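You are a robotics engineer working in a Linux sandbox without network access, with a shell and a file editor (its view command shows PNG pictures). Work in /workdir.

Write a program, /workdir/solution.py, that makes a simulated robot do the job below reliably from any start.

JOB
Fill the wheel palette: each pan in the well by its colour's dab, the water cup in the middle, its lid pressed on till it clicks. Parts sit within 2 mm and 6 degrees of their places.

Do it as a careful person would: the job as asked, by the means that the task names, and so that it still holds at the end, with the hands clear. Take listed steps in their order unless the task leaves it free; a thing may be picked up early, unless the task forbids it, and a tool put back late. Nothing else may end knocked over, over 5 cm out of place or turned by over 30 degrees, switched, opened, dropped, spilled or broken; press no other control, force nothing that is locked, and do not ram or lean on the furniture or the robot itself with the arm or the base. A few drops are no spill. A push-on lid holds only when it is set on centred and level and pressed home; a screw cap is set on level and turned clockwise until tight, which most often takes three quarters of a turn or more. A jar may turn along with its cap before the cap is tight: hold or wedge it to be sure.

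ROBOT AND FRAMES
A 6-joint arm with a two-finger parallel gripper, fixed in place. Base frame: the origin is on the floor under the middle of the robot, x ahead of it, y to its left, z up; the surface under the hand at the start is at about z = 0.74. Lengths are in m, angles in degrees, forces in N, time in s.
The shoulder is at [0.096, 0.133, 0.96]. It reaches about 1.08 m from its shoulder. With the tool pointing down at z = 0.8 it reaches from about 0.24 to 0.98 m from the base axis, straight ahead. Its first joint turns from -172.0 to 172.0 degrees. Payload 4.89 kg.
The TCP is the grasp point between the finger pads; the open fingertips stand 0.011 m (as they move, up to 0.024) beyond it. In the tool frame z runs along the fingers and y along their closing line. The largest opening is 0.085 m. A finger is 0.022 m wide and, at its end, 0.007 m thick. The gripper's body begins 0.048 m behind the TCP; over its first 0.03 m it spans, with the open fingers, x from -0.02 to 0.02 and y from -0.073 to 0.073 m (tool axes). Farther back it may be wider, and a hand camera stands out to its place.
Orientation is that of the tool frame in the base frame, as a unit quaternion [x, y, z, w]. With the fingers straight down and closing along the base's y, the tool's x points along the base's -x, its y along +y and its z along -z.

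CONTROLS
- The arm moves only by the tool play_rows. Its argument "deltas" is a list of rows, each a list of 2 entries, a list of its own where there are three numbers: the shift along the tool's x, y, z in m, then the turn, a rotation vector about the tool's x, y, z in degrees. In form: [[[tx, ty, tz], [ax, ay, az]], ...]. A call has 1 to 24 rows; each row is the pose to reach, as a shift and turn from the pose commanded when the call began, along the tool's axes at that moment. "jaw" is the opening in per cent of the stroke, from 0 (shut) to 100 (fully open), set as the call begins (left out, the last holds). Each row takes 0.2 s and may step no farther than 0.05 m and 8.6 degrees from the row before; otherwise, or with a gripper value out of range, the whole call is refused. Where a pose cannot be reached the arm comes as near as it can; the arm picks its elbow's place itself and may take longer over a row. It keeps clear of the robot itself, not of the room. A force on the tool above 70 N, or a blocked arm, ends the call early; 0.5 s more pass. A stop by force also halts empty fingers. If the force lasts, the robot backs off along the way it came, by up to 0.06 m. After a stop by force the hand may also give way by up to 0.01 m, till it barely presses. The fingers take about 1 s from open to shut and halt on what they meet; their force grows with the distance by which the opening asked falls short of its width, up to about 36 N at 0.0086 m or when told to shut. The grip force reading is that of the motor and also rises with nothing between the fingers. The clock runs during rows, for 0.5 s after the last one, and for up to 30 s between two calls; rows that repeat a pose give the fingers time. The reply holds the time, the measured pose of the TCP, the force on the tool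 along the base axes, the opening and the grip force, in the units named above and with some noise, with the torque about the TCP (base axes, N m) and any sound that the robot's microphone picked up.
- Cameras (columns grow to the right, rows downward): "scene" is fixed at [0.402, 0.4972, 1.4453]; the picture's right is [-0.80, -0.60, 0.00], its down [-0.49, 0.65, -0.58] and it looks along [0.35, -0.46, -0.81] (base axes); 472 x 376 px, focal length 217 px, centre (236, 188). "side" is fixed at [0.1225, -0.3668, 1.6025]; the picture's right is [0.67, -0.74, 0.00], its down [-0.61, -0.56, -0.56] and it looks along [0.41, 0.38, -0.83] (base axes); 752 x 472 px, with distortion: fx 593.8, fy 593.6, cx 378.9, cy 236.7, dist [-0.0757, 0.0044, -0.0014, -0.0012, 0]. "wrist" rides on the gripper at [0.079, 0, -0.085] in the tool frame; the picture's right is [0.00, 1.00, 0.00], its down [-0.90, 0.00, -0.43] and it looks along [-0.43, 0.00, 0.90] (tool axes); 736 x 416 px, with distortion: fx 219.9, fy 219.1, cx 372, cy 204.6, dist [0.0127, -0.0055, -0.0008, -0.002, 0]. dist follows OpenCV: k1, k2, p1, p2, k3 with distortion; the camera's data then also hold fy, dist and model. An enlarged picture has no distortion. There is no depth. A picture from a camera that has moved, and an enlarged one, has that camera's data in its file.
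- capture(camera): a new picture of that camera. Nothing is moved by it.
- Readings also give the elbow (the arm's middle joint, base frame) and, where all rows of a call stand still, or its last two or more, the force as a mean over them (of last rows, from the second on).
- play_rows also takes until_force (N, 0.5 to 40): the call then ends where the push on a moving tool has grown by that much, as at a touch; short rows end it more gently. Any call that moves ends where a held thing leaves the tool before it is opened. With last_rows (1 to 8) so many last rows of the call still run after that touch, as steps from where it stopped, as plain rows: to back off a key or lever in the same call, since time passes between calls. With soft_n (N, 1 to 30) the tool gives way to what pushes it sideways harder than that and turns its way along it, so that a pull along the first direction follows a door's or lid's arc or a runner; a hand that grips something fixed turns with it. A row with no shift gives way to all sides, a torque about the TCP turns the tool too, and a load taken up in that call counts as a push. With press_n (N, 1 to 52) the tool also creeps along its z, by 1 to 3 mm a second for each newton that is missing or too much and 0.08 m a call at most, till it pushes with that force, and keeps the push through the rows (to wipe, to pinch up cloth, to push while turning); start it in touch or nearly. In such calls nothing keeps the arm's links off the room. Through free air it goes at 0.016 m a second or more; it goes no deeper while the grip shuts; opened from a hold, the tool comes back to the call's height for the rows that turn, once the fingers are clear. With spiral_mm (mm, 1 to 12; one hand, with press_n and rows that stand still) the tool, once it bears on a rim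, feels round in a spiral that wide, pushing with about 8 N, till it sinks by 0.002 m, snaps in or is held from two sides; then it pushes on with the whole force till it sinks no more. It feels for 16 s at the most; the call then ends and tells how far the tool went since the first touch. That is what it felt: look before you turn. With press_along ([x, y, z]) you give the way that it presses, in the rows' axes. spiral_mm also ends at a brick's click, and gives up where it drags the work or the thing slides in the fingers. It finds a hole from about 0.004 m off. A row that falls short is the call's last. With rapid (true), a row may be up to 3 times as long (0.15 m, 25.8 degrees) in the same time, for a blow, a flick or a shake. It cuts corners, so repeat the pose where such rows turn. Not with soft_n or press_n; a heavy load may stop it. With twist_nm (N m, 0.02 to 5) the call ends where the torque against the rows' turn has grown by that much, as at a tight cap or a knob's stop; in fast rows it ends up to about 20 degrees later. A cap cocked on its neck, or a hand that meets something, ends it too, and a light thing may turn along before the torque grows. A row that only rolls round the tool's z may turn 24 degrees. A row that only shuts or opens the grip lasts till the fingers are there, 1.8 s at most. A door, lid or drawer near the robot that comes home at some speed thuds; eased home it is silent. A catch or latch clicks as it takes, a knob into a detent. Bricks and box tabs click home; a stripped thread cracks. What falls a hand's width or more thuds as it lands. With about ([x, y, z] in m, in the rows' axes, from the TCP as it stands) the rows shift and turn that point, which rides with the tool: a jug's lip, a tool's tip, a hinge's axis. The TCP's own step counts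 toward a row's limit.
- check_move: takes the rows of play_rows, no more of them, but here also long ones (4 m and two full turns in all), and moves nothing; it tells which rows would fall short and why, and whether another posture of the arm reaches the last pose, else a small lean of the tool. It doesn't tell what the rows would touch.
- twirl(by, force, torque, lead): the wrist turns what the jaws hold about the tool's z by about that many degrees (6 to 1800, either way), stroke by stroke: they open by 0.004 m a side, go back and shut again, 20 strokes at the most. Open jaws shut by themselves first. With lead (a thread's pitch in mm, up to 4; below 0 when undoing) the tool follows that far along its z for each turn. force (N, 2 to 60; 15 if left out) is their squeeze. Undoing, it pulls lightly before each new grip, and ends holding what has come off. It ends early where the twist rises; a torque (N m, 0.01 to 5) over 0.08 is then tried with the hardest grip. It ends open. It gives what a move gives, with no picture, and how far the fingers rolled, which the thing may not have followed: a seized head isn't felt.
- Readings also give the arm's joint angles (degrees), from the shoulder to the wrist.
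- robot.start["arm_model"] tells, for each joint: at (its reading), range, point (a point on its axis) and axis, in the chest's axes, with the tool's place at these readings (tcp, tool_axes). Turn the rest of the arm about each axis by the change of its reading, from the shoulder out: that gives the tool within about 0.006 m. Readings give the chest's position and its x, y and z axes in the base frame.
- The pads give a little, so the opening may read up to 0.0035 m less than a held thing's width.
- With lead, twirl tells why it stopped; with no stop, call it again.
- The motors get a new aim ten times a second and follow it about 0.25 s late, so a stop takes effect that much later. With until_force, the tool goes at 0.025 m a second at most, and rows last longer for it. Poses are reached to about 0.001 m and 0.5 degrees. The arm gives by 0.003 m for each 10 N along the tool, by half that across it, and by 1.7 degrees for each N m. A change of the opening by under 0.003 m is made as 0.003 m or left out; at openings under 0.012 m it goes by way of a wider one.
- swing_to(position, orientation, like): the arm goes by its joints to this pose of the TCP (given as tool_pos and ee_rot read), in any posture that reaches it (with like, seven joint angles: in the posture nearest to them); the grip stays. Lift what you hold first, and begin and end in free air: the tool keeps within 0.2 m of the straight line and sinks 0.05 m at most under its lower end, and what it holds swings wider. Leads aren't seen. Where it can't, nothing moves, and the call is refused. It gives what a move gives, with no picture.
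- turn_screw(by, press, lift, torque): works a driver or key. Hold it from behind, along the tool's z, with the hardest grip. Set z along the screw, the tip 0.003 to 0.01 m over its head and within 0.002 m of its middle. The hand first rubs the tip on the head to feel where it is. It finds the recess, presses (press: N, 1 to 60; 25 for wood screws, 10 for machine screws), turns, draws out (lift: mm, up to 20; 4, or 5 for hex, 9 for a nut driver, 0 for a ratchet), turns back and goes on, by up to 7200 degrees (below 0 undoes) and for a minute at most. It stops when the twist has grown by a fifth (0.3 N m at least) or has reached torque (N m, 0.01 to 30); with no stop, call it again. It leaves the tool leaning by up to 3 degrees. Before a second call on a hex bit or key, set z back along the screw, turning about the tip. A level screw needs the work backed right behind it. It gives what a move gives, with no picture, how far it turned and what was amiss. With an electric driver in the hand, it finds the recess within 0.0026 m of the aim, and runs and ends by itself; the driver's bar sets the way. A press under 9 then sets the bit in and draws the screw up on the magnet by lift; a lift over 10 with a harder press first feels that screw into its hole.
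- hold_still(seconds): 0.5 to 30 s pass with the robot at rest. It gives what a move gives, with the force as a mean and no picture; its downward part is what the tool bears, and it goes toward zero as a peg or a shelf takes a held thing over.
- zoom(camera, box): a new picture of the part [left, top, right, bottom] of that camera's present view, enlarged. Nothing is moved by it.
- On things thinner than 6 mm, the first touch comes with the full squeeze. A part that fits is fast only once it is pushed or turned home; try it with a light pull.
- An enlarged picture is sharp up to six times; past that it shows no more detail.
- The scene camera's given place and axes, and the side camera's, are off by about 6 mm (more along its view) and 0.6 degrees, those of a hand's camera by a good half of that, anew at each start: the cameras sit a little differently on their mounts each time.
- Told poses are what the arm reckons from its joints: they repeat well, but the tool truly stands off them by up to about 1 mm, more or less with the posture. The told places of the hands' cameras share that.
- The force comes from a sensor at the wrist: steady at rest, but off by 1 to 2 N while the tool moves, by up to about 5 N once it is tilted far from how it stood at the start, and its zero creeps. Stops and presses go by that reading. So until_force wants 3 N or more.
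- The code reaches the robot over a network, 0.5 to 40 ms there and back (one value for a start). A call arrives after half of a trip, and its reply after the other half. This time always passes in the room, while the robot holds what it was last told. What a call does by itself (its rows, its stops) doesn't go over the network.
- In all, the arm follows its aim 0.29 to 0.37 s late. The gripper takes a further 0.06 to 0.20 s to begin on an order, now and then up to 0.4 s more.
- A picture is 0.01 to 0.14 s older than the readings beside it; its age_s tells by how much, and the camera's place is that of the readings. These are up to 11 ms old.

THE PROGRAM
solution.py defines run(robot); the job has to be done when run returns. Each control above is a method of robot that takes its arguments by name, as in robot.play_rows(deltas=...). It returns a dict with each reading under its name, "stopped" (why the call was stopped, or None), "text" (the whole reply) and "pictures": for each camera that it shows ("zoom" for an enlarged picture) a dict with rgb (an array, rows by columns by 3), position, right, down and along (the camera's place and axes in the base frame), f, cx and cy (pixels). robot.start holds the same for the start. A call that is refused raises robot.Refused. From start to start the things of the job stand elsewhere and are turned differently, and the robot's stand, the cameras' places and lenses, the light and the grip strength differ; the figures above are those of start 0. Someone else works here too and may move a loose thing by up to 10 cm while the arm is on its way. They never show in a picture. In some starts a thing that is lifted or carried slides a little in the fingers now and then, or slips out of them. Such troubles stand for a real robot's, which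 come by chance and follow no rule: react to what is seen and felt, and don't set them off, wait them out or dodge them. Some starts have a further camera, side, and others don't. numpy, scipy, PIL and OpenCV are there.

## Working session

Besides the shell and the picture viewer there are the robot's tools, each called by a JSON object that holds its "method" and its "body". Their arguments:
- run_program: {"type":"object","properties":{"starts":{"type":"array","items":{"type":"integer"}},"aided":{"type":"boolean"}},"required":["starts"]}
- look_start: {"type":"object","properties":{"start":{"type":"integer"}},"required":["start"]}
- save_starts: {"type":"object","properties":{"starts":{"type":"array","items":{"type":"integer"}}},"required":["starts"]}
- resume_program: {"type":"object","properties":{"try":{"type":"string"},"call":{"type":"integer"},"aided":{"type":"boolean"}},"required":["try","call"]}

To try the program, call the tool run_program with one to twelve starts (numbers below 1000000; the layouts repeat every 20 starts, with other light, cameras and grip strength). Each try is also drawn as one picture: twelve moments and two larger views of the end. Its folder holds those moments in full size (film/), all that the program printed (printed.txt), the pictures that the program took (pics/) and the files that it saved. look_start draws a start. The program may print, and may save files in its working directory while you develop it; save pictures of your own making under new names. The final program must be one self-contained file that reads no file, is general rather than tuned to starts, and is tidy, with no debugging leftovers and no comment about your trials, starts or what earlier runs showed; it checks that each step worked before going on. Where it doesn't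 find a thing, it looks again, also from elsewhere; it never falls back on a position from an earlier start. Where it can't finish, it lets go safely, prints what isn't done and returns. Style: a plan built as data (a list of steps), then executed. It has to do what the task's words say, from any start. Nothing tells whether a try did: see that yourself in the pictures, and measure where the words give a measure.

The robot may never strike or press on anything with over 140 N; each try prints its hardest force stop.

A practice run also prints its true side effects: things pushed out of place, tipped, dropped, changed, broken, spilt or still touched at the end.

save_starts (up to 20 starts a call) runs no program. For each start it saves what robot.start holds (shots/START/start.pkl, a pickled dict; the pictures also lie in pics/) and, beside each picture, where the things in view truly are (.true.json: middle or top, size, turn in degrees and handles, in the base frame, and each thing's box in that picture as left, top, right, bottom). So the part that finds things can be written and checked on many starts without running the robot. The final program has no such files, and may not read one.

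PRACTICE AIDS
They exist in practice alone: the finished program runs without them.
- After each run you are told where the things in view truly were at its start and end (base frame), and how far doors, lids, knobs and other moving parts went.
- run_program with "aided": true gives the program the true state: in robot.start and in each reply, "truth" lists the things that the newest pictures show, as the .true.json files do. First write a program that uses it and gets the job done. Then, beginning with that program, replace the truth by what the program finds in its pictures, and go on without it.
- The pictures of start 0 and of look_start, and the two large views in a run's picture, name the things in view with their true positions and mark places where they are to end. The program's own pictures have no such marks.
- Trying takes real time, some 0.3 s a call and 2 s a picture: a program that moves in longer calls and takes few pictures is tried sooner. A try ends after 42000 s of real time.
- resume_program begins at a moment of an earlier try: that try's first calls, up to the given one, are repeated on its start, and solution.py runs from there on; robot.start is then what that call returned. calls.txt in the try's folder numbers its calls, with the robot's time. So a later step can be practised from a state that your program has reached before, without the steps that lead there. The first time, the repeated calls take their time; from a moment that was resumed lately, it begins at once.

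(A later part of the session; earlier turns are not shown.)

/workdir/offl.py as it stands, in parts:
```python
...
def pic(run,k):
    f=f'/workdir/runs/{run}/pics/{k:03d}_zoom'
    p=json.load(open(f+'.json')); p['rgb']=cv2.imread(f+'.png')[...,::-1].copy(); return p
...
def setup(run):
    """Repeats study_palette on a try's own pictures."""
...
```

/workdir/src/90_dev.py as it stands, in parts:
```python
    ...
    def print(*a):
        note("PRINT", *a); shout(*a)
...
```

```bash
cd /workdir && cat src/40_arm.py src/50_scene.py src/52_finder.py src/90_dev.py
```

```text
# ---------------------------------------------------------------- the arm and its camera

STROKE = 85 * MM
CAMERA_ON_TOOL = frame((0.079, 0, -0.085)) @ spin(-25.5, LEFT) @ spin(90)
ROWS_PER_CALL = 24
FINGER = MM * np.array([(x, out * (7 + 0.55 * max(0, rise - 8)), -rise) for x, out, rise in
                        product(np.linspace(-11, 11, 5), (0, 1), (0, 4, 8, 14, 20, 28, 36, 48, 60))])
HAND_BODY = MM * np.array([*product((-20, 0, 20), np.linspace(-73, 73, 9), (-48, -78)),
                           *product((60, 80, 100), (-30, 0, 30), [-70]),
                           *product((-50, 0, 50), (-50, 0, 50), (-110, -160, -220))])


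def fingertip(opening):
    """How far the fingertips stand beyond the TCP at an opening."""
    return MM * np.interp(opening / MM, [0, 18, 30, 42, 51, 62, 74, 85],
                          [23.7, 23.9, 23.2, 21.8, 20.4, 18.2, 14.8, 10.6])


def fingers(opening):
    """Points on the surface of each finger, in the tool frame; they thicken towards their roots."""
    return (FINGER + (0, opening / 2, fingertip(opening))) * [[[1, 1, 1]], [[1, -1, 1]]]


def hand(*openings):
    return np.vstack([HAND_BODY] + [finger for opening in openings for finger in fingers(opening)])


def back(pose, distance):
    """A tool pose drawn back along the fingers."""
    return pose @ frame((0, 0, -distance))


class Arm:
    """Moves in base-frame poses, and keeps track of the commanded pose that rows start from."""

    def __init__(self, robot):
        self.robot = robot
        self.lens = robot.start["pictures"]["wrist"]
        self.mount = np.eye(4)
        self.clicks = self.knocks = 0
        self.read(robot.start)
        self.aim = self.pose

    def read(self, reply):
        self.pose = frame(reply["tool_pos"], Rotation.from_quat(reply["ee_rot"]).as_rotvec())
        self.opening = reply["grip_width"]
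        self.force = np.array(reply.get("mean force", reply["wrist_force"]))
        self.stopped = reply["stopped"]
        self.clicks += any(sound in str(reply.get("heard", "")) for sound in ("snap", "click"))
        if any(words in str(self.stopped) for words in ("passed its", "blocked")):
            self.knocks += 1
            self.aim = self.pose
            raise Setback("the arm has met something")

    def call(self, control, **arguments):
        try:
            return control(**arguments)
        except self.robot.Refused as refusal:
            raise Setback(f"the robot refused ({refusal})") from refusal

    def play(self, poses, opening=None, **options):
        if opening is not None:
            options["jaw"] = float(np.clip(100 * opening / STROKE, 0, 100))
        self.read(self.call(self.robot.play_rows, deltas=self.rows(poses), **options))

    def rows(self, poses):
        steps = [twist(inv(self.aim) @ pose) for pose in poses]
        return [[step[:3].tolist(), np.degrees(step[3:]).tolist()] for step in steps]

    def move(self, *goals, step=35 * MM, pressing=False, **options):
        """Goes through the goals in straight lines. Returns False if something ended the move."""
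        poses, start = [], self.aim
        for goal in goals:
            way = twist(inv(start) @ goal)
            count = int(max(1, np.ceil(norm(way[:3]) / step), np.ceil(norm(way[3:]) / (8 * DEG))))
            poses += [start @ frame(way[:3] * k / count, way[3:] * k / count) for k in range(1, count + 1)]
            start = goal
        poses += [start] * (3 if pressing else 2)
        for first in range(0, len(poses), ROWS_PER_CALL):
            part = poses[first:first + ROWS_PER_CALL]
            self.play(part, **options)
            if self.stopped or (not pressing and norm(self.pose[:3, 3] - part[-1][:3, 3]) > 6 * MM):
                self.aim = self.pose
                return False
            drift = (0 if pressing else 0.4) * twist(inv(part[-1]) @ self.pose)
            self.aim = part[-1] @ frame(drift[:3], drift[3:])
        return True

    def set_jaws(self, opening):
        self.play([self.aim] * 5, opening)

    def rub(self, push, radius):
        """Traces a small spiral and comes back to its middle, bearing down lightly."""
        rows = np.arange(1, ROWS_PER_CALL + 1)
        way = radius * np.interp(rows, (0, 14, 22, 24), (0, 1, 1, 0)) * np.exp(0.75j * rows)
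        self.play([self.aim @ frame((point.real, point.imag, 0)) for point in way], press_n=push)
        self.aim = self.pose

    def feel_round(self, push, radius):
        """Bears down on a rim and spirals till the tool sinks."""
        self.play([self.aim] * 4, press_n=push, spiral_mm=radius / MM)
        self.aim = self.pose

    def travel(self, goal, height, **options):
        """Rises to a height, crosses, and comes down on the goal."""
        height = max(height, goal[2, 3])
        here, above = self.aim.copy(), goal.copy()
        here[2, 3], above[2, 3] = max(height, here[2, 3]), height
        goals = [pose for pose, end in ((here, self.aim), (above, goal)) if pose[2, 3] > end[2, 3] + MM]
        if abs(heading(goal @ DOWNWARD) - heading(self.aim @ DOWNWARD)) > 150:
            halfway = (here[:3, 3] + above[:3, 3]) / 2
            goals.insert(int(here[2, 3] > self.aim[2, 3] + MM), hand_pose(halfway))
        return self.move(*goals, goal, **options)

    def home_in(self, goal, probes, tolerance):
        """Comes down on a goal again and again, till points on the tool stand true sideways."""
        for attempt in range(10):
            self.move(back(goal, 3 * MM), goal, step=3 * MM)
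            error = norm((carry(self.pose, probes) - carry(goal, probes))[:, :2], axis=1).max()
            if error < tolerance * (1 + attempt / 6):
                return

    def reaches(self, goal):
        return "fall short" not in self.call(self.robot.check_move, deltas=self.rows([goal]))["text"]

    def look(self, point, magnify, mask=True):
        """An enlarged wrist picture with a point in its middle."""
        local = carry(inv(self.pose @ CAMERA_ON_TOOL @ self.mount), point)
        middle = np.array([self.lens["cx"], self.lens["cy"]]) + self.lens["f"] * local[:2] / local[2]
        return self.zoom(middle, magnify, mask)

    def look_ahead(self):
        """The widest enlarged picture that stays clear of the open fingers."""
        return self.zoom((self.lens["cx"], 0), 1.8)

    def zoom(self, middle, magnify, mask=True):
        size = np.array(np.shape(self.lens["rgb"])[1::-1])
        half = size / 2 / magnify
        middle = np.clip(middle, half, size - half)
        reply = self.call(self.robot.zoom, camera="wrist", box=np.r_[middle - half, middle + half].tolist())
        view = View(reply["pictures"]["zoom"], self.mount)
        return view.without(carry(self.pose, fingers(self.opening))) if mask else view


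# ---------------------------------------------------------------- what is known of the scene

class Scene:
    """Loose parts have `places` in the base frame; `seats` and `seated` are in the palette's frame."""

    def __init__(self):
        self.palette = self.board = self.dab_edges = None
        self.paints, self.seats = {}, {}
        self.places, self.seated = {}, {}
        self.done = set()

    def where(self, name):
        return self.palette @ self.seated[name] if name in self.seated else self.places.get(name)

    def hulls(self, names):
        return [carry(self.where(name), SHAPES[name].hull()) for name in names if self.where(name) is not None]

    def marks(self):
        """The palette's outline rows that no seated part covers."""
        covered = [self.seats[name][:2, 3] for name in self.seated]
        return np.vstack([self.dab_edges] + [edges for edges in WELL_EDGES + [MIDDLE_EDGE] if all(
            norm(edges[:, :2].mean(axis=0) - middle) > 5 * MM for middle in covered)])

    def track_palette(self, view, guess=None):
        """Renews the palette's pose from a view; False if it isn't about where it was."""
        marks = self.marks()
        pose, share = fit_outline([view.without(self.hulls(self.seated), MM)], lambda eye: marks,
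                                  self.palette if guess is None else guess,
                                  (4, 2.5, 1.5, 1, 0.6), (4, 4, 1, 0.2, 0.2, 3))
        note("track", twist(inv(self.palette) @ pose), share)
        if share > 0.6:
            self.palette = pose
        return share > 0.6

    def on_leaflet(self, pose):
        x, y = pose[:2, 3] - self.board[:2, 3]
        return x > LEAFLET_FOOT and abs(y) < 0.3

    def painted(self, pose):
        """Whether a patch of colour there would be a dab or a picture on the leaflet."""
        return self.on_leaflet(pose) or min(apart(pose, self.palette @ dab) for dab in DABS) < 6 * MM

    def sight(self, view, name, z):
        if name in PAINTS:
            return sight_pans(view, z, self.paints, self.painted)
        return sight_round(view, z, name)

    def notice(self, view):
        """Notes where a wide view shows the loose parts, unless a better pose is known."""
        view, seen = view.without(self.hulls(self.seated)), {}
        for name in ("red", "cup", "lid"):
            seen.update(self.sight(view, name, self.board[2, 3] + SHAPES[name].size[2] - 2 * MM))
        for name, pose in seen.items():
            known = self.places.get(name)
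            if name not in self.seated and (known is None or 10 * MM < apart(pose, known) < 150 * MM):
                self.places[name] = pose
        return seen

    def clues(self, view, name):
        """The edges in a view that the palette and the other parts don't explain."""
        dabs = [carry(self.palette @ dab, corners(9 * MM, 22 * MM)) for dab in DABS]
        others = self.hulls(other for other in SHAPES if other != name)
        return Clues(view.without(dabs + others, 1.5 * MM), [carry(self.palette, line) for line in WELL_LINES])

    def room_for_hand(self, tool, openings, ignore, sunk=False):
        """The least distance from the hand to the things about and, unless sunk, to what they lie on."""
        points = carry(tool, hand(*openings))
        things = [(SHAPES[name], self.where(name)) for name in SHAPES if name not in ignore]
        things.append((LEAFLET, self.board @ LEAFLET_BY_BOARD))
        floors = [(TABLE, raised(self.board, -BOARD_SIZE[2])), (BOARD, self.board), (PALETTE, self.palette)]
        return min([shape.distance(pose, points) for shape, pose in things if pose is not None]
                   + [shape.distance(pose, points) + 2 * MM for shape, pose in floors if not sunk])

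    def in_seat(self, name, pose):
        seat = self.palette @ self.seats[name]
        turned = 0 if SHAPES[name].round else abs(wrap(heading(pose) - heading(seat), 180))
        note("seat", name, twist(inv(seat) @ pose), tilt(pose))
        proud = pose[2, 3] - seat[2, 3]
        return apart(pose, seat) < 1.6 * MM and -2.5 * MM < proud < 1.4 * MM and max(tilt(pose), turned) < 4.5


# ---------------------------------------------------------------- looking

LOOKOUT_Z = 1.05
CLEAR_Z = PALETTE_Z + 0.07
LOOKOUTS = [(0.69, 0.03), (0.58, 0.03), (0.79, 0.03), (0.66, 0.22), (0.66, -0.18),
            (0.8, 0.2), (0.8, -0.16), (0.46, 0.03)]
SURVEY = [(-0.02, 0.21), (-0.02, -0.21), (0.06, 0.22), (0.06, 0), (0.06, -0.22), (-0.02, -0.4),
          (-0.14, -0.24), (-0.14, 0), (-0.14, 0.24), (-0.02, 0.38)]
SWEEPS = [(0, 0), (0.04, 0.22), (-0.13, 0.22), (-0.18, 0), (-0.13, -0.22), (0.04, -0.22), (0.08, 0), (0, -0.44)]
CALIBRATION = [(0, 0, -0.02, 0.11), (0, 0, -0.13, 0), (0, 0, -0.02, -0.11), (75, 0, -0.02, 0), (0, -20, -0.02, 0),
               (0, 15, -0.02, 0), (-75, 0, -0.02, 0)]
THREE_SIDES = [(-0.1, 0, 0), (-0.02, 0.05, 0), (-0.02, -0.05, 0)]
OVERTURNED = 30


class Finder(Scene):
    """Takes the camera round to keep the scene up to date."""

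    def __init__(self, robot):
        super().__init__()
        self.arm = Arm(robot)

    def go_to_look(self, tool):
        """Takes the open hand to a viewpoint, or as near to it as its reach and the leaflet allow."""
        leaflet, reach = self.board @ LEAFLET_BY_BOARD, np.interp(tool[2, 3], (CLEAR_Z, LOOKOUT_Z), (0.89, 0.83))
        while tool[0, 3] > 0.3 and (norm(tool[:2, 3] - (0.06, 0)) > reach
                                    or LEAFLET.distance(leaflet, carry(tool, hand(STROKE))) < 15 * MM):
            tool = frame(-0.01 * AHEAD) @ tool
        self.arm.travel(tool, CLEAR_Z, opening=STROKE)

    def views_of(self, point, height, magnify, yaw=0, shifts=THREE_SIDES):
        views = []
        for shift in shifts:
            self.go_to_look(hand_pose((*point[:2], height), yaw) @ frame(shift))
            views.append(self.arm.look(point, magnify))
        return views

    def spot_palette(self):
        """Looks from place to place; yields each view of the palette with its rough pose."""
        first = [] if self.palette is None else [self.palette[:2, 3] - (0.01, 0)]
        for x, y in first + LOOKOUTS:
            self.arm.travel(hand_pose((x, y, LOOKOUT_Z)), LOOKOUT_Z, opening=STROKE)
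            view = self.arm.look_ahead()
            rough = spot_palette(view)
            if rough is not None:
                yield view, rough

    def study_palette(self):
        """Finds the palette, calibrates the camera on it and reads which paint each well is for."""
        _, rough = next(self.spot_palette(), (None, None))
        if rough is None:
            raise Setback("the palette isn't in sight")
        views = []
        for yaw, pitch, *shift in CALIBRATION:
            self.arm.travel(hand_pose(rough[:3, 3], yaw, pitch) @ frame((*shift, -0.12)), CLEAR_Z + 0.03)
            views.append(self.arm.look(rough[:3, 3], 1.7))
        self.arm.mount, palette = calibrate(views, rough)
        dabs = read_dabs(views, palette)
        costs = [[unlikeness(paint_of(colour, 225), dab) for dab in dabs] for colour in PAINTS.values()]
        for name, well in zip(PAINTS, linear_sum_assignment(costs)[1]):
            self.paints[name] = dabs[well]
            self.seats[name] = raised(WELLS[well], PAN.size[2] - WELL_DEPTH)
        self.seats["cup"] = frame((CUP.size[2] - WELL_DEPTH) * UP)
        self.seats["lid"] = raised(self.seats["cup"], LID_THICKNESS)
        self.palette, self.dab_edges = palette, trace_dabs(views, palette)
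        self.board = frame(palette[:3, 3] + (5 * MM, 0, -PALETTE_HEIGHT))

    def refind_palette(self):
        """Finds a palette that may have been moved; its dabs tell which way round it stands."""
        for view, rough in self.spot_palette():
            dabs = read_dabs([view], rough)
            wells = {name: round(heading(self.seats[name]) / 40) for name in PAINTS}
            turn = min(range(9), key=lambda k: sum(
                min(3, unlikeness(self.paints[name], dabs[(well + k) % 9])) for name, well in wells.items()))
            rough[2, 3] = self.palette[2, 3]
            if self.track_palette(view, rough @ spin(40 * turn)):
                return
        raise Setback("the palette isn't in sight")

    def look_round(self, stations):
        for offset in stations:
            self.go_to_look(hand_pose((*self.board[:2, 3] + offset, LOOKOUT_Z)))
            yield self.notice(self.arm.look_ahead())

    def survey(self):
        """Looks over both halves of the board."""
        list(self.look_round(SURVEY[:2]))

    def agreed_sightings(self, name, views, z):
        """The views that show a part, with its rough pose in each; none if as many take it for another."""
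        sightings = [self.sight(view, name, z) for view in views]
        seen = [(view, poses[name]) for view, poses in zip(views, sightings) if name in poses]
        rivals = sum(other != name and apart(pose, seen[0][1]) < 10 * MM
                     for poses in sightings for other, pose in poses.items() if seen)
        return seen if len(seen) > rivals else []

    def measure(self, name, guess):
        """The exact pose of a part near a guess, from three close views; None if it isn't there."""
        shape = SHAPES[name]
        yaw = 0 if shape.round else wrap(heading(guess), 180)
        for _ in range(3):
            point = guess[:3, 3]
            views = self.views_of(point, max(CLEAR_Z, point[2] + 0.06), 2.6 if shape.round else 3.4, yaw)
            seen = self.agreed_sightings(name, views, point[2])
            if seen:
                start = seen[0][1].copy()
                if len(seen) > 1:
                    start[:3, 3] = triangulate(seen)
                pose, share = fit_part(shape, views, start)
                note("measure", name, len(seen), twist(pose), share, "dz", (pose[2, 3] - self.palette[2, 3]) / MM, tilt(pose))
                if share > 0.6 and -15 * MM < pose[2, 3] - self.palette[2, 3] < 60 * MM:
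                    pose = levelled(pose) if tilt(pose) < 4.5 else pose
                    return right_way_round(shape, views, pose) if shape is LID else pose
            guess = self.notice(self.arm.look(point, 1.4)).get(name)
            if guess is None:
                break
            yaw = wrap(yaw + 60, 180)
        return self.make_out(name, views, point)

    def make_out(self, name, views, point):
        """The pose of a part that lies overturned near a point; None if the views show none."""
        shape = SHAPES[name]
        places = point[:2] + RANDOM.uniform(-22 * MM, 22 * MM, (24000, 2))
        share, pose = match_silhouette(shape, [self.clues(view, name) for view in views], places)[0]
        note("make out", name, share, twist(shape.middle(pose)), tilt(pose))
        if share < 0.6 or self.on_leaflet(shape.middle(pose)):
            return None
        if 45 < tilt(pose) < 135:
            along_axis = wrap(np.degrees(np.arctan2(pose[1, 2], pose[0, 2])), 180)
            views = views + self.views_of(shape.middle(pose)[:3, 3], CLEAR_Z, 2.6, along_axis, [(0.03, 0, 0)])
        pose = right_way_round(shape, views, pose)
        return pose if tilt(pose) > OVERTURNED else None

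    def sweep(self, name, place):
        """Yields what may be the part, any way up, within about a hand's length of a place."""
        shape, tried = SHAPES[name], []
        views = self.views_of(np.r_[place, self.board[2, 3]], CLEAR_Z + 0.07, 1.8)
        sightings = [seen[name] for seen in map(self.notice, views) if name in seen]
        yield from sightings[:1]
        clues = [self.clues(view, name) for view in views]
        places = clues[0].likely_places(80000)
        places = places[np.all(places - self.board[:2, 3] < (LEAFLET_FOOT, 0.38), axis=1)]
        for share, pose in match_silhouette(shape, clues, places) if len(places) > 1000 else ():
            pose = shape.standing(pose)
            fresh = all(apart(pose, other) > 20 * MM for other in tried) and not self.on_leaflet(pose)
            if share > 0.53 and fresh and len(tried) < 3:
                note("sweep", name, share, twist(pose))
                tried.append(pose)
                yield pose

    def guesses(self, name):
        """Yields places to look for a part, from where it was last outwards."""
        last = self.places.pop(name, None)
        if last is not None:
            if tilt(last) > OVERTURNED:  # it was told by its shape alone, so an upright one comes first
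                yield from (seen[name] for seen in self.look_round(SURVEY[:2]) if name in seen)
                last = SHAPES[name].standing(last)
            yield last
            yield from self.sweep(name, last[:2, 3])
        yield from (seen[name] for seen in self.look_round(SURVEY) if name in seen)
        for offset in SWEEPS:
            yield from self.sweep(name, self.board[:2, 3] + offset)

    def find(self, name):
        for guess in self.guesses(name):
            pose = self.measure(name, guess)
            if pose is not None:
                self.places[name] = pose
                return pose
        raise Setback("it isn't in sight")

    def sits(self, name):
        """Finds and measures a part, and tells whether it lies in its seat."""
        self.seated.pop(name, None)
        pose = self.find(name)
        if self.in_seat(name, pose):
            self.seated[name] = self.seats[name].copy()
            self.seated[name][:2, 3] = carry(inv(self.palette), pose[:3, 3])[:2]
        return name in self.seated

    def inspect(self):
        """Looks at everything that is done. What no longer sits in its seat is marked undone and returned."""
        views, amiss = self.views_of(self.palette[:3, 3], CLEAR_Z + 0.05, 1.8), []
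        if not self.track_palette(views[0]):
            raise Setback("the palette has been moved")
        for name in reversed(list(self.seated)):
            expected, lid = self.where(name), self.where("lid")
            if name == "cup" and lid is not None and apart(lid, expected) < 30 * MM:
                continue
            pose, share = fit_part(SHAPES[name], views, expected)
            note("inspect", name, share)
            if share > 0.6 and self.in_seat(name, pose):
                continue
            self.places[name], self.done = expected, self.done - {name}
            if self.sits(name):
                self.done.add(name)
            else:
                amiss.append(name)
        return amiss

    def check(self):
        amiss = self.inspect()
        if amiss:
            raise Setback("out of place: " + ", ".join(amiss))




NOTES, CALLS = [], [0]


def note(*items):
    out = []
    for item in items:
        if isinstance(item, np.ndarray) and item.shape == (6,):
            item = item * [1e3, 1e3, 1e3, 57.3, 57.3, 57.3]
        if isinstance(item, np.ndarray):
            item = "[" + " ".join(f"{v:.2f}" for v in item) + "]"
        out.append(f"{item:.3f}" if isinstance(item, float) else str(item))
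    NOTES.append(" ".join(out) + f"  #{CALLS[0]}")


plain_run = run


def run(robot):
    import pickle, traceback
    pics = []

    class Spy:
        def __getattr__(self, name):
            thing = getattr(robot, name)
            if name not in ("zoom", "play_rows", "check_move", "swing_to", "hold_still"):
                return thing

            def call(**k):
                reply = thing(**k)
                CALLS[0] += 1
                if name == "zoom":
                    p = dict(reply["pictures"]["zoom"])
                    p["rgb"] = cv2.imencode(".jpg", np.asarray(p["rgb"], np.uint8), [cv2.IMWRITE_JPEG_QUALITY, 97])[1]
                    j = jobs[0]
                    p["state"] = dict(tool=j.arm.pose, opening=j.arm.opening, palette=j.palette, board=j.board, seated=dict(j.seated), places=dict(j.places),
                                      hold=j.hold and (j.hold.name, j.hold.pose))
                    p["truth"] = reply.get("truth")
                    pics.append(p)
                    held = j.hold and [t for t in p["truth"] or [] if t["name"].split()[0] == j.hold.name != "cup" or t["name"].endswith(j.hold.name)]
                    note("  pic", len(pics) - 1, *(["TRUE", held[0]["centre"], held[0]["tilt"], "est", SHAPES[j.hold.name].middle(j.arm.pose @ j.hold.pose)[:3, 3].round(4).tolist()] if held else []))
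                elif reply["stopped"] or "heard" in reply["text"]:
                    note("  STOP", str(reply["stopped"])[:50], reply.get("heard"), "t", reply.get("t"), reply["tool_pos"], reply["wrist_force"], reply["grip_width"])
                return reply
            return call

    global print
    shout = print
    def print(*a):
        note("PRINT", *a); shout(*a)
    init = Job.__init__
    jobs = []
    def keep(self, r):
        init(self, r); jobs.append(self)
    Job.__init__ = keep
    try:
        if "wrist" not in robot.start.get("pictures", {}):
            robot.start["pictures"] = robot.capture(camera="wrist")["pictures"]
        globals().get("experiment", plain_run)(Spy())
    except Exception:
        print(traceback.format_exc()[-900:])
    open("notes.txt", "w").write("\n".join(NOTES) + "\n")
    j = jobs[0]
    pickle.dump(dict(pics=pics, mount=j.arm.mount, palette=j.palette, paints=j.paints, seats=j.seats, dabs=j.dab_edges), open("log.pkl", "wb"))


def restore(robot, folder, pic):
    import pickle
    log = pickle.load(open(f"/workdir/runs/{folder}/log.pkl", "rb"))
    job, state = Job(robot), log["pics"][pic]["state"]
    job.arm.mount, job.paints, job.seats, job.dab_edges = (log[k] for k in ("mount", "paints", "seats", "dabs"))
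    job.palette, job.board, job.seated, job.places = (state[k] for k in ("palette", "board", "seated", "places"))
    job.done = {"palette", "survey", *job.seated}
    if state["hold"]:
        name, pose = state["hold"]
        width = min(SHAPES[name].size[:2], key=lambda w: abs(w - job.arm.opening))
        job.hold = Hold(name, pose, Grip(0, None, width, 7 * MM))
    return job
```

```bash
cd /workdir && tail -n +370 runs/033_start93/calls.txt | head -120 | tr '\n' ';' ; echo; ls runs/033_start93/pics | tail -130 | grep png | tr '\n' ' '; cat offl.py | head -60; cat t27.py | head -60
```

```text
370 465.7 s play_rows;371 467.3 s play_rows;372 468.9 s play_rows;373 470.5 s play_rows;374 472.1 s play_rows;375 474.1 s play_rows;376 476.0 s play_rows;377 476.0 s zoom;378 477.6 s play_rows;379 477.6 s zoom;380 479.3 s play_rows;381 479.3 s zoom;382 481.2 s play_rows;383 481.2 s zoom;384 482.9 s play_rows;385 482.9 s zoom;386 484.5 s play_rows;387 484.5 s zoom;388 486.2 s play_rows;389 486.2 s zoom;390 487.9 s play_rows;391 487.9 s zoom;392 489.5 s play_rows;393 489.5 s zoom;394 492.7 s play_rows;395 492.7 s zoom;396 495.0 s play_rows;397 495.1 s zoom;398 496.7 s play_rows;399 496.7 s zoom;400 498.4 s play_rows;401 498.4 s zoom;402 500.5 s play_rows;403 500.5 s zoom;404 502.2 s play_rows;405 502.2 s zoom;406 503.8 s play_rows;407 503.9 s zoom;408 505.4 s play_rows;409 508.0 s play_rows;410 508.0 s zoom;411 509.9 s play_rows;412 512.6 s play_rows;413 514.2 s play_rows;414 515.9 s play_rows;415 517.5 s play_rows;416 519.1 s play_rows;417 520.7 s play_rows;418 522.3 s play_rows;419 523.9 s play_rows;420 525.5 s play_rows;421 527.1 s play_rows;422 528.8 s play_rows;423 530.4 s play_rows;424 532.0 s play_rows;425 533.6 s play_rows;426 535.2 s play_rows;427 537.6 s play_rows;428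 539.4 s play_rows;429 539.5 s zoom;430 541.1 s play_rows;431 541.1 s zoom;432 542.8 s play_rows;433 542.8 s zoom;434 545.5 s play_rows;435 545.5 s zoom;436 547.9 s play_rows;437 547.9 s zoom;438 549.5 s play_rows;439 549.6 s zoom;440 551.2 s play_rows;441 551.2 s zoom;442 553.3 s play_rows;443 553.3 s zoom;444 555.0 s play_rows;445 555.0 s zoom;446 556.6 s play_rows;447 556.7 s zoom;448 558.1 s play_rows;449 561.0 s play_rows;450 561.0 s zoom;451 562.8 s play_rows;452 565.2 s play_rows;453 566.9 s play_rows;454 568.5 s play_rows;455 570.1 s play_rows;456 571.7 s play_rows;457 573.3 s play_rows;458 574.9 s play_rows;459 576.5 s play_rows;460 578.1 s play_rows;461 579.7 s play_rows;462 581.3 s play_rows;463 583.0 s play_rows;464 584.6 s play_rows;465 586.2 s play_rows;466 587.8 s play_rows;467 590.2 s play_rows;468 592.0 s play_rows;469 592.0 s zoom;470 593.7 s play_rows;471 593.7 s zoom;472 595.3 s play_rows;473 595.3 s zoom;474 598.0 s play_rows;475 598.0 s zoom;476 600.4 s play_rows;477 600.4 s zoom;478 602.0 s play_rows;479 602.1 s zoom;480 603.7 s play_rows;481 603.7 s zoom;482 605.9 s play_rows;483 605.9 s zoom;484 607.6 s play_rows;485 607.6 s zoom;486 609.2 s play_rows;487 609.2 s zoom;488 610.7 s play_rows;489 613.5 s play_rows;
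568_zoom.png 570_zoom.png 572_zoom.png 574_zoom.png 576_zoom.png 577_zoom.png 580_zoom.png 585_zoom.png 588_zoom.png 589_zoom.png 599_zoom.png 619_zoom.png 621_zoom.png 623_zoom.png 625_zoom.png 627_zoom.png 629_zoom.png 631_zoom.png 633_zoom.png 635_zoom.png 638_zoom.png 641_zoom.png 660_zoom.png 662_zoom.png 664_zoom.png 667_zoom.png 669_zoom.png 671_zoom.png 673_zoom.png 675_zoom.png 677_zoom.png 679_zoom.png 682_zoom.png 702_zoom.png 704_zoom.png 706_zoom.png 708_zoom.png 710_zoom.png 712_zoom.png 714_zoom.png 716_zoom.png 718_zoom.png 720_zoom.png 723_zoom.png 743_zoom.png 745_zoom.png 747_zoom.png 749_zoom.png 751_zoom.png 753_zoom.png 755_zoom.png 757_zoom.png 759_zoom.png 761_zoom.png 764_zoom.png 784_zoom.png 786_zoom.png 788_zoom.png 790_zoom.png 792_zoom.png 794_zoom.png 796_zoom.png 798_zoom.png 800_zoom.png 802_zoom.png import glob,json,cv2,numpy as np,importlib.util,sys,os
def load_engine():
    s=''.join(open(f).read() for f in sorted(glob.glob('/workdir/src/*.py')) if 'dev' not in f)+'\ndef note(*a): pass\n'
    import types; m=types.ModuleType('engine'); sys.modules['engine']=m; exec(compile(s,'engine','exec'),m.__dict__); return m
E=load_engine()
def pic(run,k):
    f=f'/workdir/runs/{run}/pics/{k:03d}_zoom'
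    p=json.load(open(f+'.json')); p['rgb']=cv2.imread(f+'.png')[...,::-1].copy(); return p
def ids(run): return sorted(int(os.path.basename(f).split('_')[0]) for f in glob.glob(f'/workdir/runs/{run}/pics/*_zoom.png'))
def setup(run):
    """Repeats study_palette on a try's own pictures."""
    ks=ids(run)
    for i,k in enumerate(ks):
        rough=E.spot_palette(E.View(pic(run,k),np.eye(4)))
        if rough is not None: break
    views=[E.View(pic(run,k),np.eye(4)) for k in ks[i+1:i+8]]
    mount,palette=E.calibrate(views,rough)
    return mount,palette,views,ks[i+8:]
import glob,re,sys,numpy as np
for f in [g for p in sys.argv[1:] for g in sorted(glob.glob(f'runs/{p}*/notes.txt'))]:
    print(f); out=''
    for l in open(f).read().splitlines():
        w=l.split()
        if w[0]=='grip': print(out) if out else 0; out=w[1][:6].ljust(7)
        if w[0]=='pic' and 'TRUE' in l: true=float(w[5].strip('],')),w[6]
        if w[0]=='drop': out+=f' drop {float(w[1]):5.2f} (z {float(w[4])*1e3:.0f}/{true[0]*1e3:.0f} t{true[1]})'
        if l.startswith('in hand'): out+=' in'+l[7:].split(']')[0].rsplit(' ',3)[0]+']'
        if w[0] in('probe','rub','hook','spiral'): out+=f' {w[0].upper()} {w[3]}'
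        if w[0]=='PRINT': out+=' !! '+l.split(':')[-1][:30]
    print(out)
```

```bash
cd /workdir && cat src/*.py > solution.py && echo dev build
```

```text
dev build
```

{"method": "run_program", "body": {"starts": [93,95], "aided": true}}

```text
start 93: the program ran to its end; ended at 526 s after 409 calls; force stops 0; side effects: none; picture: runs/034_start93/film.png
truly, at the start (base frame, m): red watercolour pan middle [0.531, 0.138, 0.754], turned 137.0 degrees; orange watercolour pan middle [0.584, -0.303, 0.754], turned 132.0 degrees; yellow watercolour pan middle [0.727, 0.261, 0.754], turned -119.0 degrees; green watercolour pan middle [0.591, -0.152, 0.754], turned -169.0 degrees; teal watercolour pan middle [0.677, 0.176, 0.754], turned 78.0 degrees; blue watercolour pan middle [0.614, 0.247, 0.754], turned 80.0 degrees; purple watercolour pan middle [0.57, -0.217, 0.754], turned 98.0 degrees; pink watercolour pan middle [0.53, 0.271, 0.754], turned -121.0 degrees; brown watercolour pan middle [0.644, 0.121, 0.754], turned -1.0 degrees; water cup middle [0.704, -0.202, 0.768], turned 14.0 degrees; cup lid middle [0.69, -0.341, 0.752], turned 121.0 degrees; wheel palette middle [0.639, -0.024, 0.754], turned -90.0 degrees; palette project board middle [0.644, -0.024, 0.744], turned -90.0 degrees; palette leaflet middle [0.884, 0.009, 0.873], turned -89.0 degrees
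truly, at the end (base frame, m): red watercolour pan middle [0.701, -0.024, 0.762], turned -180.0 degrees; orange watercolour pan middle [0.687, -0.064, 0.762], turned 140.0 degrees; yellow watercolour pan middle [0.65, -0.085, 0.762], turned 100.0 degrees; green watercolour pan middle [0.609, -0.077, 0.762], turned -120.0 degrees; teal watercolour pan middle [0.581, -0.045, 0.762], turned 20.0 degrees; blue watercolour pan middle [0.581, -0.003, 0.762], turned -20.0 degrees; purple watercolour pan middle [0.608, 0.03, 0.762], turned 120.0 degrees; pink watercolour pan middle [0.65, 0.038, 0.762], turned -100.0 degrees; brown watercolour pan middle [0.687, 0.016, 0.762], turned 40.0 degrees; water cup middle [0.64, -0.024, 0.776], turned 12.0 degrees; cup lid middle [0.64, -0.024, 0.792], turned -170.0 degrees; wheel palette middle [0.639, -0.024, 0.754], turned -90.0 degrees; palette project board middle [0.644, -0.024, 0.744], turned -90.0 degrees; palette leaflet middle [0.884, 0.009, 0.873], turned -89.0 degrees
The palette is filled and the lid is on.

start 95: the program ran to its end; ended at 454 s after 370 calls; force stops 0; side effects: none; picture: runs/034_start95/film.png
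truly, at the start (base frame, m): red watercolour pan middle [0.525, 0.106, 0.754], turned -141.0 degrees; orange watercolour pan middle [0.572, -0.317, 0.754], turned -177.0 degrees; yellow watercolour pan middle [0.687, 0.298, 0.746], turned 173.0 degrees; green watercolour pan middle [0.608, -0.176, 0.754], turned -11.0 degrees; teal watercolour pan middle [0.644, 0.181, 0.754], turned 8.0 degrees; blue watercolour pan middle [0.545, 0.231, 0.754], turned 162.0 degrees; purple watercolour pan middle [0.552, -0.221, 0.754], turned -59.0 degrees; pink watercolour pan middle [0.574, 0.181, 0.754], turned 2.0 degrees; brown watercolour pan middle [0.695, 0.155, 0.754], turned -44.0 degrees; water cup middle [0.711, -0.169, 0.768], turned -32.0 degrees; cup lid middle [0.72, -0.268, 0.754], turned -8.0 degrees; wheel palette middle [0.639, -0.024, 0.754], turned -90.0 degrees; palette project board middle [0.644, -0.024, 0.744], turned -90.0 degrees; palette leaflet middle [0.901, -0.06, 0.873], turned -96.0 degrees
truly, at the end (base frame, m): red watercolour pan middle [0.702, -0.024, 0.762], turned -180.0 degrees; orange watercolour pan middle [0.687, -0.064, 0.762], turned 140.0 degrees; yellow watercolour pan middle [0.651, -0.085, 0.762], turned 100.0 degrees; green watercolour pan middle [0.608, -0.078, 0.762], turned 60.0 degrees; teal watercolour pan middle [0.581, -0.045, 0.762], turned 20.0 degrees; blue watercolour pan middle [0.581, -0.003, 0.762], turned 160.0 degrees; purple watercolour pan middle [0.609, 0.029, 0.762], turned -60.0 degrees; pink watercolour pan middle [0.65, 0.037, 0.762], turned 80.0 degrees; brown watercolour pan middle [0.687, 0.016, 0.762], turned 40.0 degrees; water cup middle [0.64, -0.024, 0.776], turned -32.0 degrees; cup lid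 middle [0.64, -0.024, 0.792], turned -8.0 degrees; wheel palette middle [0.639, -0.024, 0.754], turned -90.0 degrees; palette project board middle [0.644, -0.024, 0.744], turned -90.0 degrees
The palette is filled and the lid is on.
```

```bash
cd /workdir && cp old/final_b.py solution.py && grep -n "seat lid\|measure lid\|inspect lid\|^press\|^track" runs/034_start93/notes.txt | tail -32; echo; grep -n "seat lid\|measure lid\|inspect lid\|^press" runs/034_start95/notes.txt | tail -22
cat > t30.py <<'E'
from offl import *
import sys
run=sys.argv[1]; first=int(sys.argv[2])
mount,palette,views,ks=setup(run)
print('palette',palette[:3,3].round(4))
for k in ks:
    if k<first: continue
    p=pic(run,k); print(k,np.round(p['position'],3).tolist(),round(p['f']),end=' | ')
E
python t30.py 033_start93 360; echo; python t30.py 033_start95 330
```

```text
28:track [-0.05 0.20 0.29 -0.04 -0.02 -0.00] 0.995  #37
54:track [0.11 -0.01 -0.15 0.00 0.01 0.00] 0.997  #67
80:track [-0.03 -0.16 -0.14 0.01 0.02 0.01] 0.990  #103
106:track [-0.06 -0.20 0.11 0.04 0.01 -0.00] 1.000  #139
137:track [0.31 -0.05 -0.10 0.01 0.05 -0.02] 0.981  #176
163:track [0.29 0.49 0.09 -0.06 0.04 0.01] 1.000  #207
189:track [-0.54 -0.36 0.31 0.01 -0.02 0.01] 0.982  #239
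215:track [0.17 0.09 0.06 -0.04 0.01 0.01] 0.963  #275
241:track [-0.31 -0.16 -0.23 0.09 -0.06 -0.03] 1.000  #306
257:track [0.16 0.28 -0.01 -0.02 0.00 0.03] 1.000  #328
290:track [0.09 -0.25 0.22 0.00 -0.03 0.00] 1.000  #345
306:measure lid 3 [690.20 -341.21 759.63 15.23 0.37 0.00] 0.859 dz -1.822 15.233  #362
310:seat lid [51.41 -318.20 -39.73 15.21 0.36 -0.01] 15.233  #362
319:track [-0.15 -0.09 -0.23 0.00 0.01 -0.01] 1.000  #373
326:track [0.29 0.02 -0.20 0.00 0.01 0.00] 1.000  #387
328:press [0.08 0.21 -0.48 0.34 0.00 0.11] [-0.07 -0.93 0.54] 0  #389
329:press [-0.12 0.11 -0.18 0.34 0.00 0.11] [-0.33 -0.59 4.44] 0  #390
330:press [-0.32 0.01 -0.08 0.34 0.00 0.11] [-0.85 -0.47 6.77] 0  #391
331:press [-0.42 -0.09 0.12 0.34 -0.11 0.11] [-1.89 -0.31 11.37] 0  #392
332:press [-0.42 0.01 0.32 0.46 -0.23 0.11] [-1.58 -0.77 15.73] 0  #393
334:press [-0.02 -0.19 1.32 0.46 -0.11 0.11] [-2.53 -0.63 16.59] 1  #394
335:press [-0.32 -0.39 1.42 0.34 0.00 0.11] [-4.48 0.59 21.45] 1  #395
339:measure lid 3 [639.93 -23.01 799.56 0.12 0.58 0.00] 0.963 dz 38.534 0.593  #402
343:seat lid [1.06 0.09 0.53 -0.02 -0.02 -0.01] 0.000  #402
348:track [0.00 -0.55 0.09 -0.01 -0.00 0.33] 1.000  #408
349:inspect lid 0.971  #408
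350:seat lid [1.22 0.24 0.28 0.34 0.73 0.00] 0.830  #408

310:measure lid 3 [719.65 -267.03 761.24 0.13 0.07 -0.00] 0.944 dz 0.037 0.151  #326
314:seat lid [80.57 -243.71 -37.95 -0.01 0.01 -0.05] 0.000  #326
332:press [0.17 0.20 -0.11 -0.11 -0.11 0.00] [0.18 0.61 0.82] 0  #350
333:press [-0.03 0.20 0.09 -0.11 -0.23 0.00] [-0.22 0.59 4.54] 0  #351
334:press [-0.23 0.10 0.29 -0.11 -0.23 0.00] [-0.70 0.75 6.95] 0  #352
335:press [-0.63 0.20 0.39 -0.11 -0.23 0.00] [-1.86 1.08 11.60] 0  #353
336:press [-0.63 0.50 0.69 0.00 -0.34 0.00] [-1.99 0.46 15.76] 0  #354
338:press [-0.13 -0.10 1.69 -0.23 -0.23 -0.11] [-3.24 2.14 16.68] 1  #355
339:press [-0.33 0.00 1.89 -0.11 -0.23 -0.11] [-4.71 1.67 21.18] 1  #356
343:measure lid 3 [639.92 -23.59 799.56 0.30 0.24 -0.00] 0.956 dz 38.269 0.383  #363
347:seat lid [0.94 -0.29 0.27 -0.01 0.03 -0.06] 0.000  #363
353:inspect lid 0.961  #369
354:seat lid [0.68 -0.23 0.57 -0.06 0.06 -0.00] 0.057  #369
palette [ 0.639  -0.0229  0.7604]
360 [0.562, -0.023, 0.899] 659 | 369 [0.662, -0.022, 0.943] 573 | 371 [0.582, 0.027, 0.944] 571 | 373 [0.583, -0.072, 0.944] 571 | 376 [0.711, -0.338, 0.917] 573 | 378 [0.63, -0.288, 0.916] 571 | 380 [0.631, -0.388, 0.917] 571 | 381 [0.631, -0.388, 0.917] 302 | 384 [0.69, -0.301, 0.904] 658 | 388 [0.691, -0.293, 0.876] 658 | 391 [0.562, -0.022, 0.918] 329 | 392 [0.562, -0.022, 0.918] 658 | 409 [0.562, -0.022, 0.931] 329 | 420 [0.662, -0.022, 0.945] 574 | 422 [0.582, 0.028, 0.945] 571 | 424 [0.581, -0.072, 0.945] 571 | 426 [0.662, -0.022, 0.967] 396 | 429 [0.583, 0.027, 0.967] 396 | 431 [0.583, -0.073, 0.967] 394 | 433 [0.663, -0.022, 0.944] 573 | 435 [0.583, 0.027, 0.945] 571 | 437 [0.583, -0.072, 0.945] 571 | 439 [0.552, -0.023, 1.137] 396 | 441 [0.664, -0.022, 0.967] 396 | 443 [0.583, 0.027, 0.967] 396 | 445 [0.584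, -0.073, 0.967] 395 | 447 [0.664, -0.023, 0.945] 574 | 449 [0.584, 0.028, 0.945] 571 | 451 [0.584, -0.072, 0.946] 571 | 454 [0.562, -0.022, 0.931] 329 | 475 [0.662, -0.022, 0.945] 574 | 477 [0.582, 0.028, 0.945] 571 | 479 [0.582, -0.072, 0.945] 571 | 481 [0.553, -0.023, 1.137] 396 | 483 [0.664, -0.023, 0.967] 396 | 485 [0.584, 0.027, 0.967] 396 | 487 [0.585, -0.074, 0.967] 395 | 489 [0.665, -0.022, 0.946] 573 | 491 [0.584, 0.027, 0.946] 571 | 493 [0.584, -0.073, 0.945] 571 | 496 [0.563, -0.023, 0.93] 329 | 516 [0.664, -0.023, 0.945] 574 | 518 [0.584, 0.028, 0.945] 571 | 520 [0.583, -0.073, 0.946] 571 | 523 [0.554, -0.022, 1.137] 396 | 525 [0.666, -0.024, 0.967] 396 | 527 [0.585, 0.027, 0.966] 396 | 529 [0.586, -0.073, 0.968] 395 | 531 [0.667, -0.023, 0.946] 574 | 533 [0.587, 0.027, 0.946] 571 | 535 [0.585, -0.073, 0.946] 571 | 538 [0.565, -0.024, 0.931] 329 | 558 [0.665, -0.023, 0.945] 574 | 560 [0.584, 0.027, 0.945] 571 | 562 [0.584, -0.073, 0.946] 571 | 564 [0.556, -0.024, 1.137] 396 | 566 [0.667, -0.023, 0.967] 396 | 568 [0.588, 0.026, 0.967] 396 | 570 [0.587, -0.075, 0.967] 395 | 572 [0.668, -0.024, 0.946] 574 | 574 [0.588, 0.026, 0.946] 571 | 576 [0.588, -0.074, 0.946] 571 | 577 [0.588, -0.074, 0.946] 301 | 580 [0.57, -0.005, 0.928] 658 | 585 [0.57, -0.004, 0.898] 658 | 588 [0.566, -0.016, 0.918] 329 | 589 [0.566, -0.016, 0.918] 658 | 599 [0.566, -0.024, 0.931] 329 | 619 [0.667, -0.024, 0.945] 574 | 621 [0.586, 0.026, 0.946] 571 | 623 [0.586, -0.075, 0.946] 571 | 625 [0.557, -0.024, 1.137] 396 | 627 [0.668, -0.024, 0.968] 396 | 629 [0.588, 0.026, 0.967] 396 | 631 [0.587, -0.074, 0.967] 395 | 633 [0.668, -0.023, 0.945] 573 | 635 [0.588, 0.026, 0.945] 571 | 638 [0.588, -0.074, 0.946] 571 | 641 [0.568, -0.024, 0.932] 329 | 660 [0.667, -0.024, 0.945] 574 | 662 [0.587,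 0.026, 0.945] 571 | 664 [0.587, -0.074, 0.945] 571 | 667 [0.557, -0.024, 1.137] 396 | 669 [0.67, -0.024, 0.967] 396 | 671 [0.589, 0.025, 0.967] 396 | 673 [0.589, -0.074, 0.967] 395 | 675 [0.669, -0.024, 0.945] 574 | 677 [0.59, 0.026, 0.946] 571 | 679 [0.589, -0.074, 0.946] 571 | 682 [0.569, -0.024, 0.931] 329 | 702 [0.669, -0.024, 0.946] 574 | 704 [0.588, 0.026, 0.945] 571 | 706 [0.588, -0.073, 0.945] 571 | 708 [0.559, -0.024, 1.136] 396 | 710 [0.67, -0.024, 0.967] 396 | 712 [0.591, 0.026, 0.967] 396 | 714 [0.59, -0.075, 0.967] 395 | 716 [0.671, -0.025, 0.945] 573 | 718 [0.591, 0.025, 0.946] 571 | 720 [0.592, -0.075, 0.946] 571 | 723 [0.57, -0.024, 0.931] 329 | 743 [0.67, -0.024, 0.945] 573 | 745 [0.59, 0.026, 0.945] 571 | 747 [0.59, -0.074, 0.945] 571 | 749 [0.56, -0.025, 1.137] 396 | 751 [0.672, -0.025, 0.967] 396 | 753 [0.592, 0.025, 0.967] 396 | 755 [0.592, -0.075, 0.967] 395 | 757 [0.672, -0.025, 0.945] 574 | 759 [0.592, 0.025, 0.946] 571 | 761 [0.593, -0.075, 0.946] 571 | 764 [0.571, -0.025, 0.931] 329 | 784 [0.671, -0.025, 0.945] 573 | 786 [0.592, 0.025, 0.945] 571 | 788 [0.591, -0.075, 0.945] 571 | 790 [0.562, -0.025, 1.137] 396 | 792 [0.674, -0.025, 0.967] 396 | 794 [0.594, 0.026, 0.967] 396 | 796 [0.593, -0.075, 0.967] 395 | 798 [0.674, -0.025, 0.967] 396 | 800 [0.593, 0.024, 0.967] 396 | 802 [0.593, -0.075, 0.967] 395 | 
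palette [ 0.6388 -0.0232  0.7611]
336 [0.619, 0.011, 0.917] 751 | 338 [0.623, 0.105, 0.916] 745 | 340 [0.536, 0.056, 0.917] 746 | 343 [0.663, -0.022, 0.967] 396 | 345 [0.582, 0.028, 0.967] 396 | 347 [0.582, -0.072, 0.967] 395 | 349 [0.735, -0.166, 0.934] 574 | 351 [0.655, -0.116, 0.934] 571 | 353 [0.655, -0.216, 0.934] 571 | 354 [0.655, -0.216, 0.934] 302 | 357 [0.634, -0.168, 0.919] 658 | 361 [0.634, -0.168, 0.875] 658 | 365 [0.562, -0.023, 0.9] 329 | 366 [0.562, -0.023, 0.9] 658 | 375 [0.662, -0.022, 0.944] 574 | 377 [0.582, 0.027, 0.944] 571 | 379 [0.583, -0.073, 0.944] 571 | 382 [0.732, -0.269, 0.918] 574 | 384 [0.662, -0.218, 0.917] 571 | 386 [0.661, -0.318, 0.917] 571 | 387 [0.662, -0.318, 0.917] 302 | 390 [0.643, -0.266, 0.891] 658 | 394 [0.643, -0.266, 0.861] 659 | 397 [0.561, -0.024, 0.92] 329 | 398 [0.561, -0.024, 0.92] 659 | 418 [0.561, -0.024, 0.932] 329 | 429 [0.661, -0.023, 0.946] 574 | 431 [0.582, 0.027, 0.946] 571 | 433 [0.581, -0.073, 0.946] 571 | 435 [0.551, -0.023, 1.137] 396 | 438 [0.662, -0.023, 0.967] 396 | 440 [0.582, 0.028, 0.967] 396 | 442 [0.582, -0.073, 0.967] 395 | 444 [0.664, -0.022, 0.947] 574 | 446 [0.584, 0.027, 0.946] 571 | 448 [0.583, -0.073, 0.947] 571 | 451 [0.562, -0.024, 0.932] 329 | 472 [0.661, -0.023, 0.946] 574 | 474 [0.582, 0.027, 0.946] 571 | 476 [0.581, -0.073, 0.946] 570 | 478 [0.552, -0.022, 1.137] 396 | 480 [0.664, -0.023, 0.966] 396 | 483 [0.584, 0.027, 0.967] 396 | 485 [0.584, -0.073, 0.968] 395 | 487 [0.665, -0.023, 0.946] 574 | 489 [0.584, 0.027, 0.947] 570 | 491 [0.584, -0.074, 0.947] 571 | 494 [0.563, -0.023, 0.932] 329 | 513 [0.663, -0.023, 0.947] 574 | 515 [0.583, 0.026, 0.946] 571 | 517 [0.583, -0.073, 0.946] 571 | 519 [0.553, -0.023, 1.137] 396 | 521 [0.666, -0.023, 0.967] 396 | 523 [0.586, 0.026, 0.967] 396 | 525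 [0.586, -0.074, 0.967] 395 | 527 [0.665, -0.023, 0.947] 574 | 529 [0.586, 0.026, 0.946] 571 | 531 [0.586, -0.074, 0.947] 570 | 535 [0.564, -0.024, 0.931] 329 | 553 [0.664, -0.024, 0.946] 574 | 555 [0.584, 0.027, 0.946] 571 | 558 [0.584, -0.074, 0.946] 570 | 560 [0.555, -0.024, 1.137] 396 | 562 [0.666, -0.024, 0.967] 396 | 564 [0.586, 0.026, 0.967] 396 | 566 [0.586, -0.075, 0.968] 395 | 568 [0.667, -0.024, 0.946] 574 | 570 [0.587, 0.025, 0.947] 571 | 572 [0.587, -0.074, 0.947] 571 | 575 [0.565, -0.025, 0.932] 329 | 595 [0.666, -0.025, 0.946] 574 | 597 [0.585, 0.025, 0.946] 571 | 599 [0.585, -0.074, 0.946] 571 | 601 [0.556, -0.024, 1.137] 396 | 603 [0.668, -0.024, 0.967] 396 | 605 [0.588, 0.026, 0.967] 396 | 607 [0.588, -0.074, 0.967] 395 | 609 [0.668, -0.025, 0.946] 574 | 611 [0.588, 0.025, 0.947] 571 | 613 [0.588, -0.075, 0.947] 570 | 616 [0.566, -0.024, 0.931] 329 | 637 [0.667, -0.026, 0.946] 574 | 639 [0.587, 0.025, 0.947] 571 | 641 [0.587, -0.074, 0.947] 571 | 643 [0.557, -0.024, 1.137] 396 | 646 [0.669, -0.024, 0.967] 396 | 648 [0.589, 0.025, 0.967] 396 | 650 [0.589, -0.075, 0.968] 395 | 652 [0.669, -0.024, 0.946] 574 | 654 [0.589, 0.026, 0.946] 571 | 656 [0.59, -0.076, 0.947] 571 | 659 [0.568, -0.025, 0.931] 329 | 679 [0.668, -0.026, 0.946] 574 | 681 [0.588, 0.024, 0.946] 570 | 683 [0.588, -0.075, 0.946] 571 | 685 [0.559, -0.026, 1.137] 396 | 687 [0.67, -0.025, 0.968] 396 | 689 [0.59, 0.025, 0.967] 396 | 691 [0.59, -0.075, 0.968] 395 | 693 [0.671, -0.025, 0.947] 574 | 695 [0.591, 0.023, 0.947] 571 | 697 [0.591, -0.076, 0.947] 570 | 700 [0.569, -0.026, 0.932] 329 | 720 [0.67, -0.025, 0.946] 574 | 722 [0.59, 0.025, 0.946] 570 | 724 [0.589, -0.075, 0.946] 571 | 726 [0.559, -0.025, 1.137] 396 | 728 [0.672, -0.025, 0.967] 396 | 730 [0.592, 0.025, 0.967] 396 | 732 [0.592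, -0.076, 0.967] 395 | 734 [0.672, -0.026, 0.947] 574 | 736 [0.591, 0.024, 0.947] 571 | 738 [0.592, -0.076, 0.946] 571 | 741 [0.571, -0.026, 0.932] 329 | 760 [0.671, -0.026, 0.946] 574 | 762 [0.591, 0.024, 0.946] 571 | 764 [0.59, -0.076, 0.946] 570 | 766 [0.561, -0.025, 1.137] 396 | 768 [0.673, -0.026, 0.966] 396 | 770 [0.593, 0.024, 0.967] 396 | 772 [0.593, -0.076, 0.967] 395 | 774 [0.673, -0.026, 0.967] 396 | 776 [0.592, 0.024, 0.967] 396 | 778 [0.593, -0.077, 0.968] 395 | 
```

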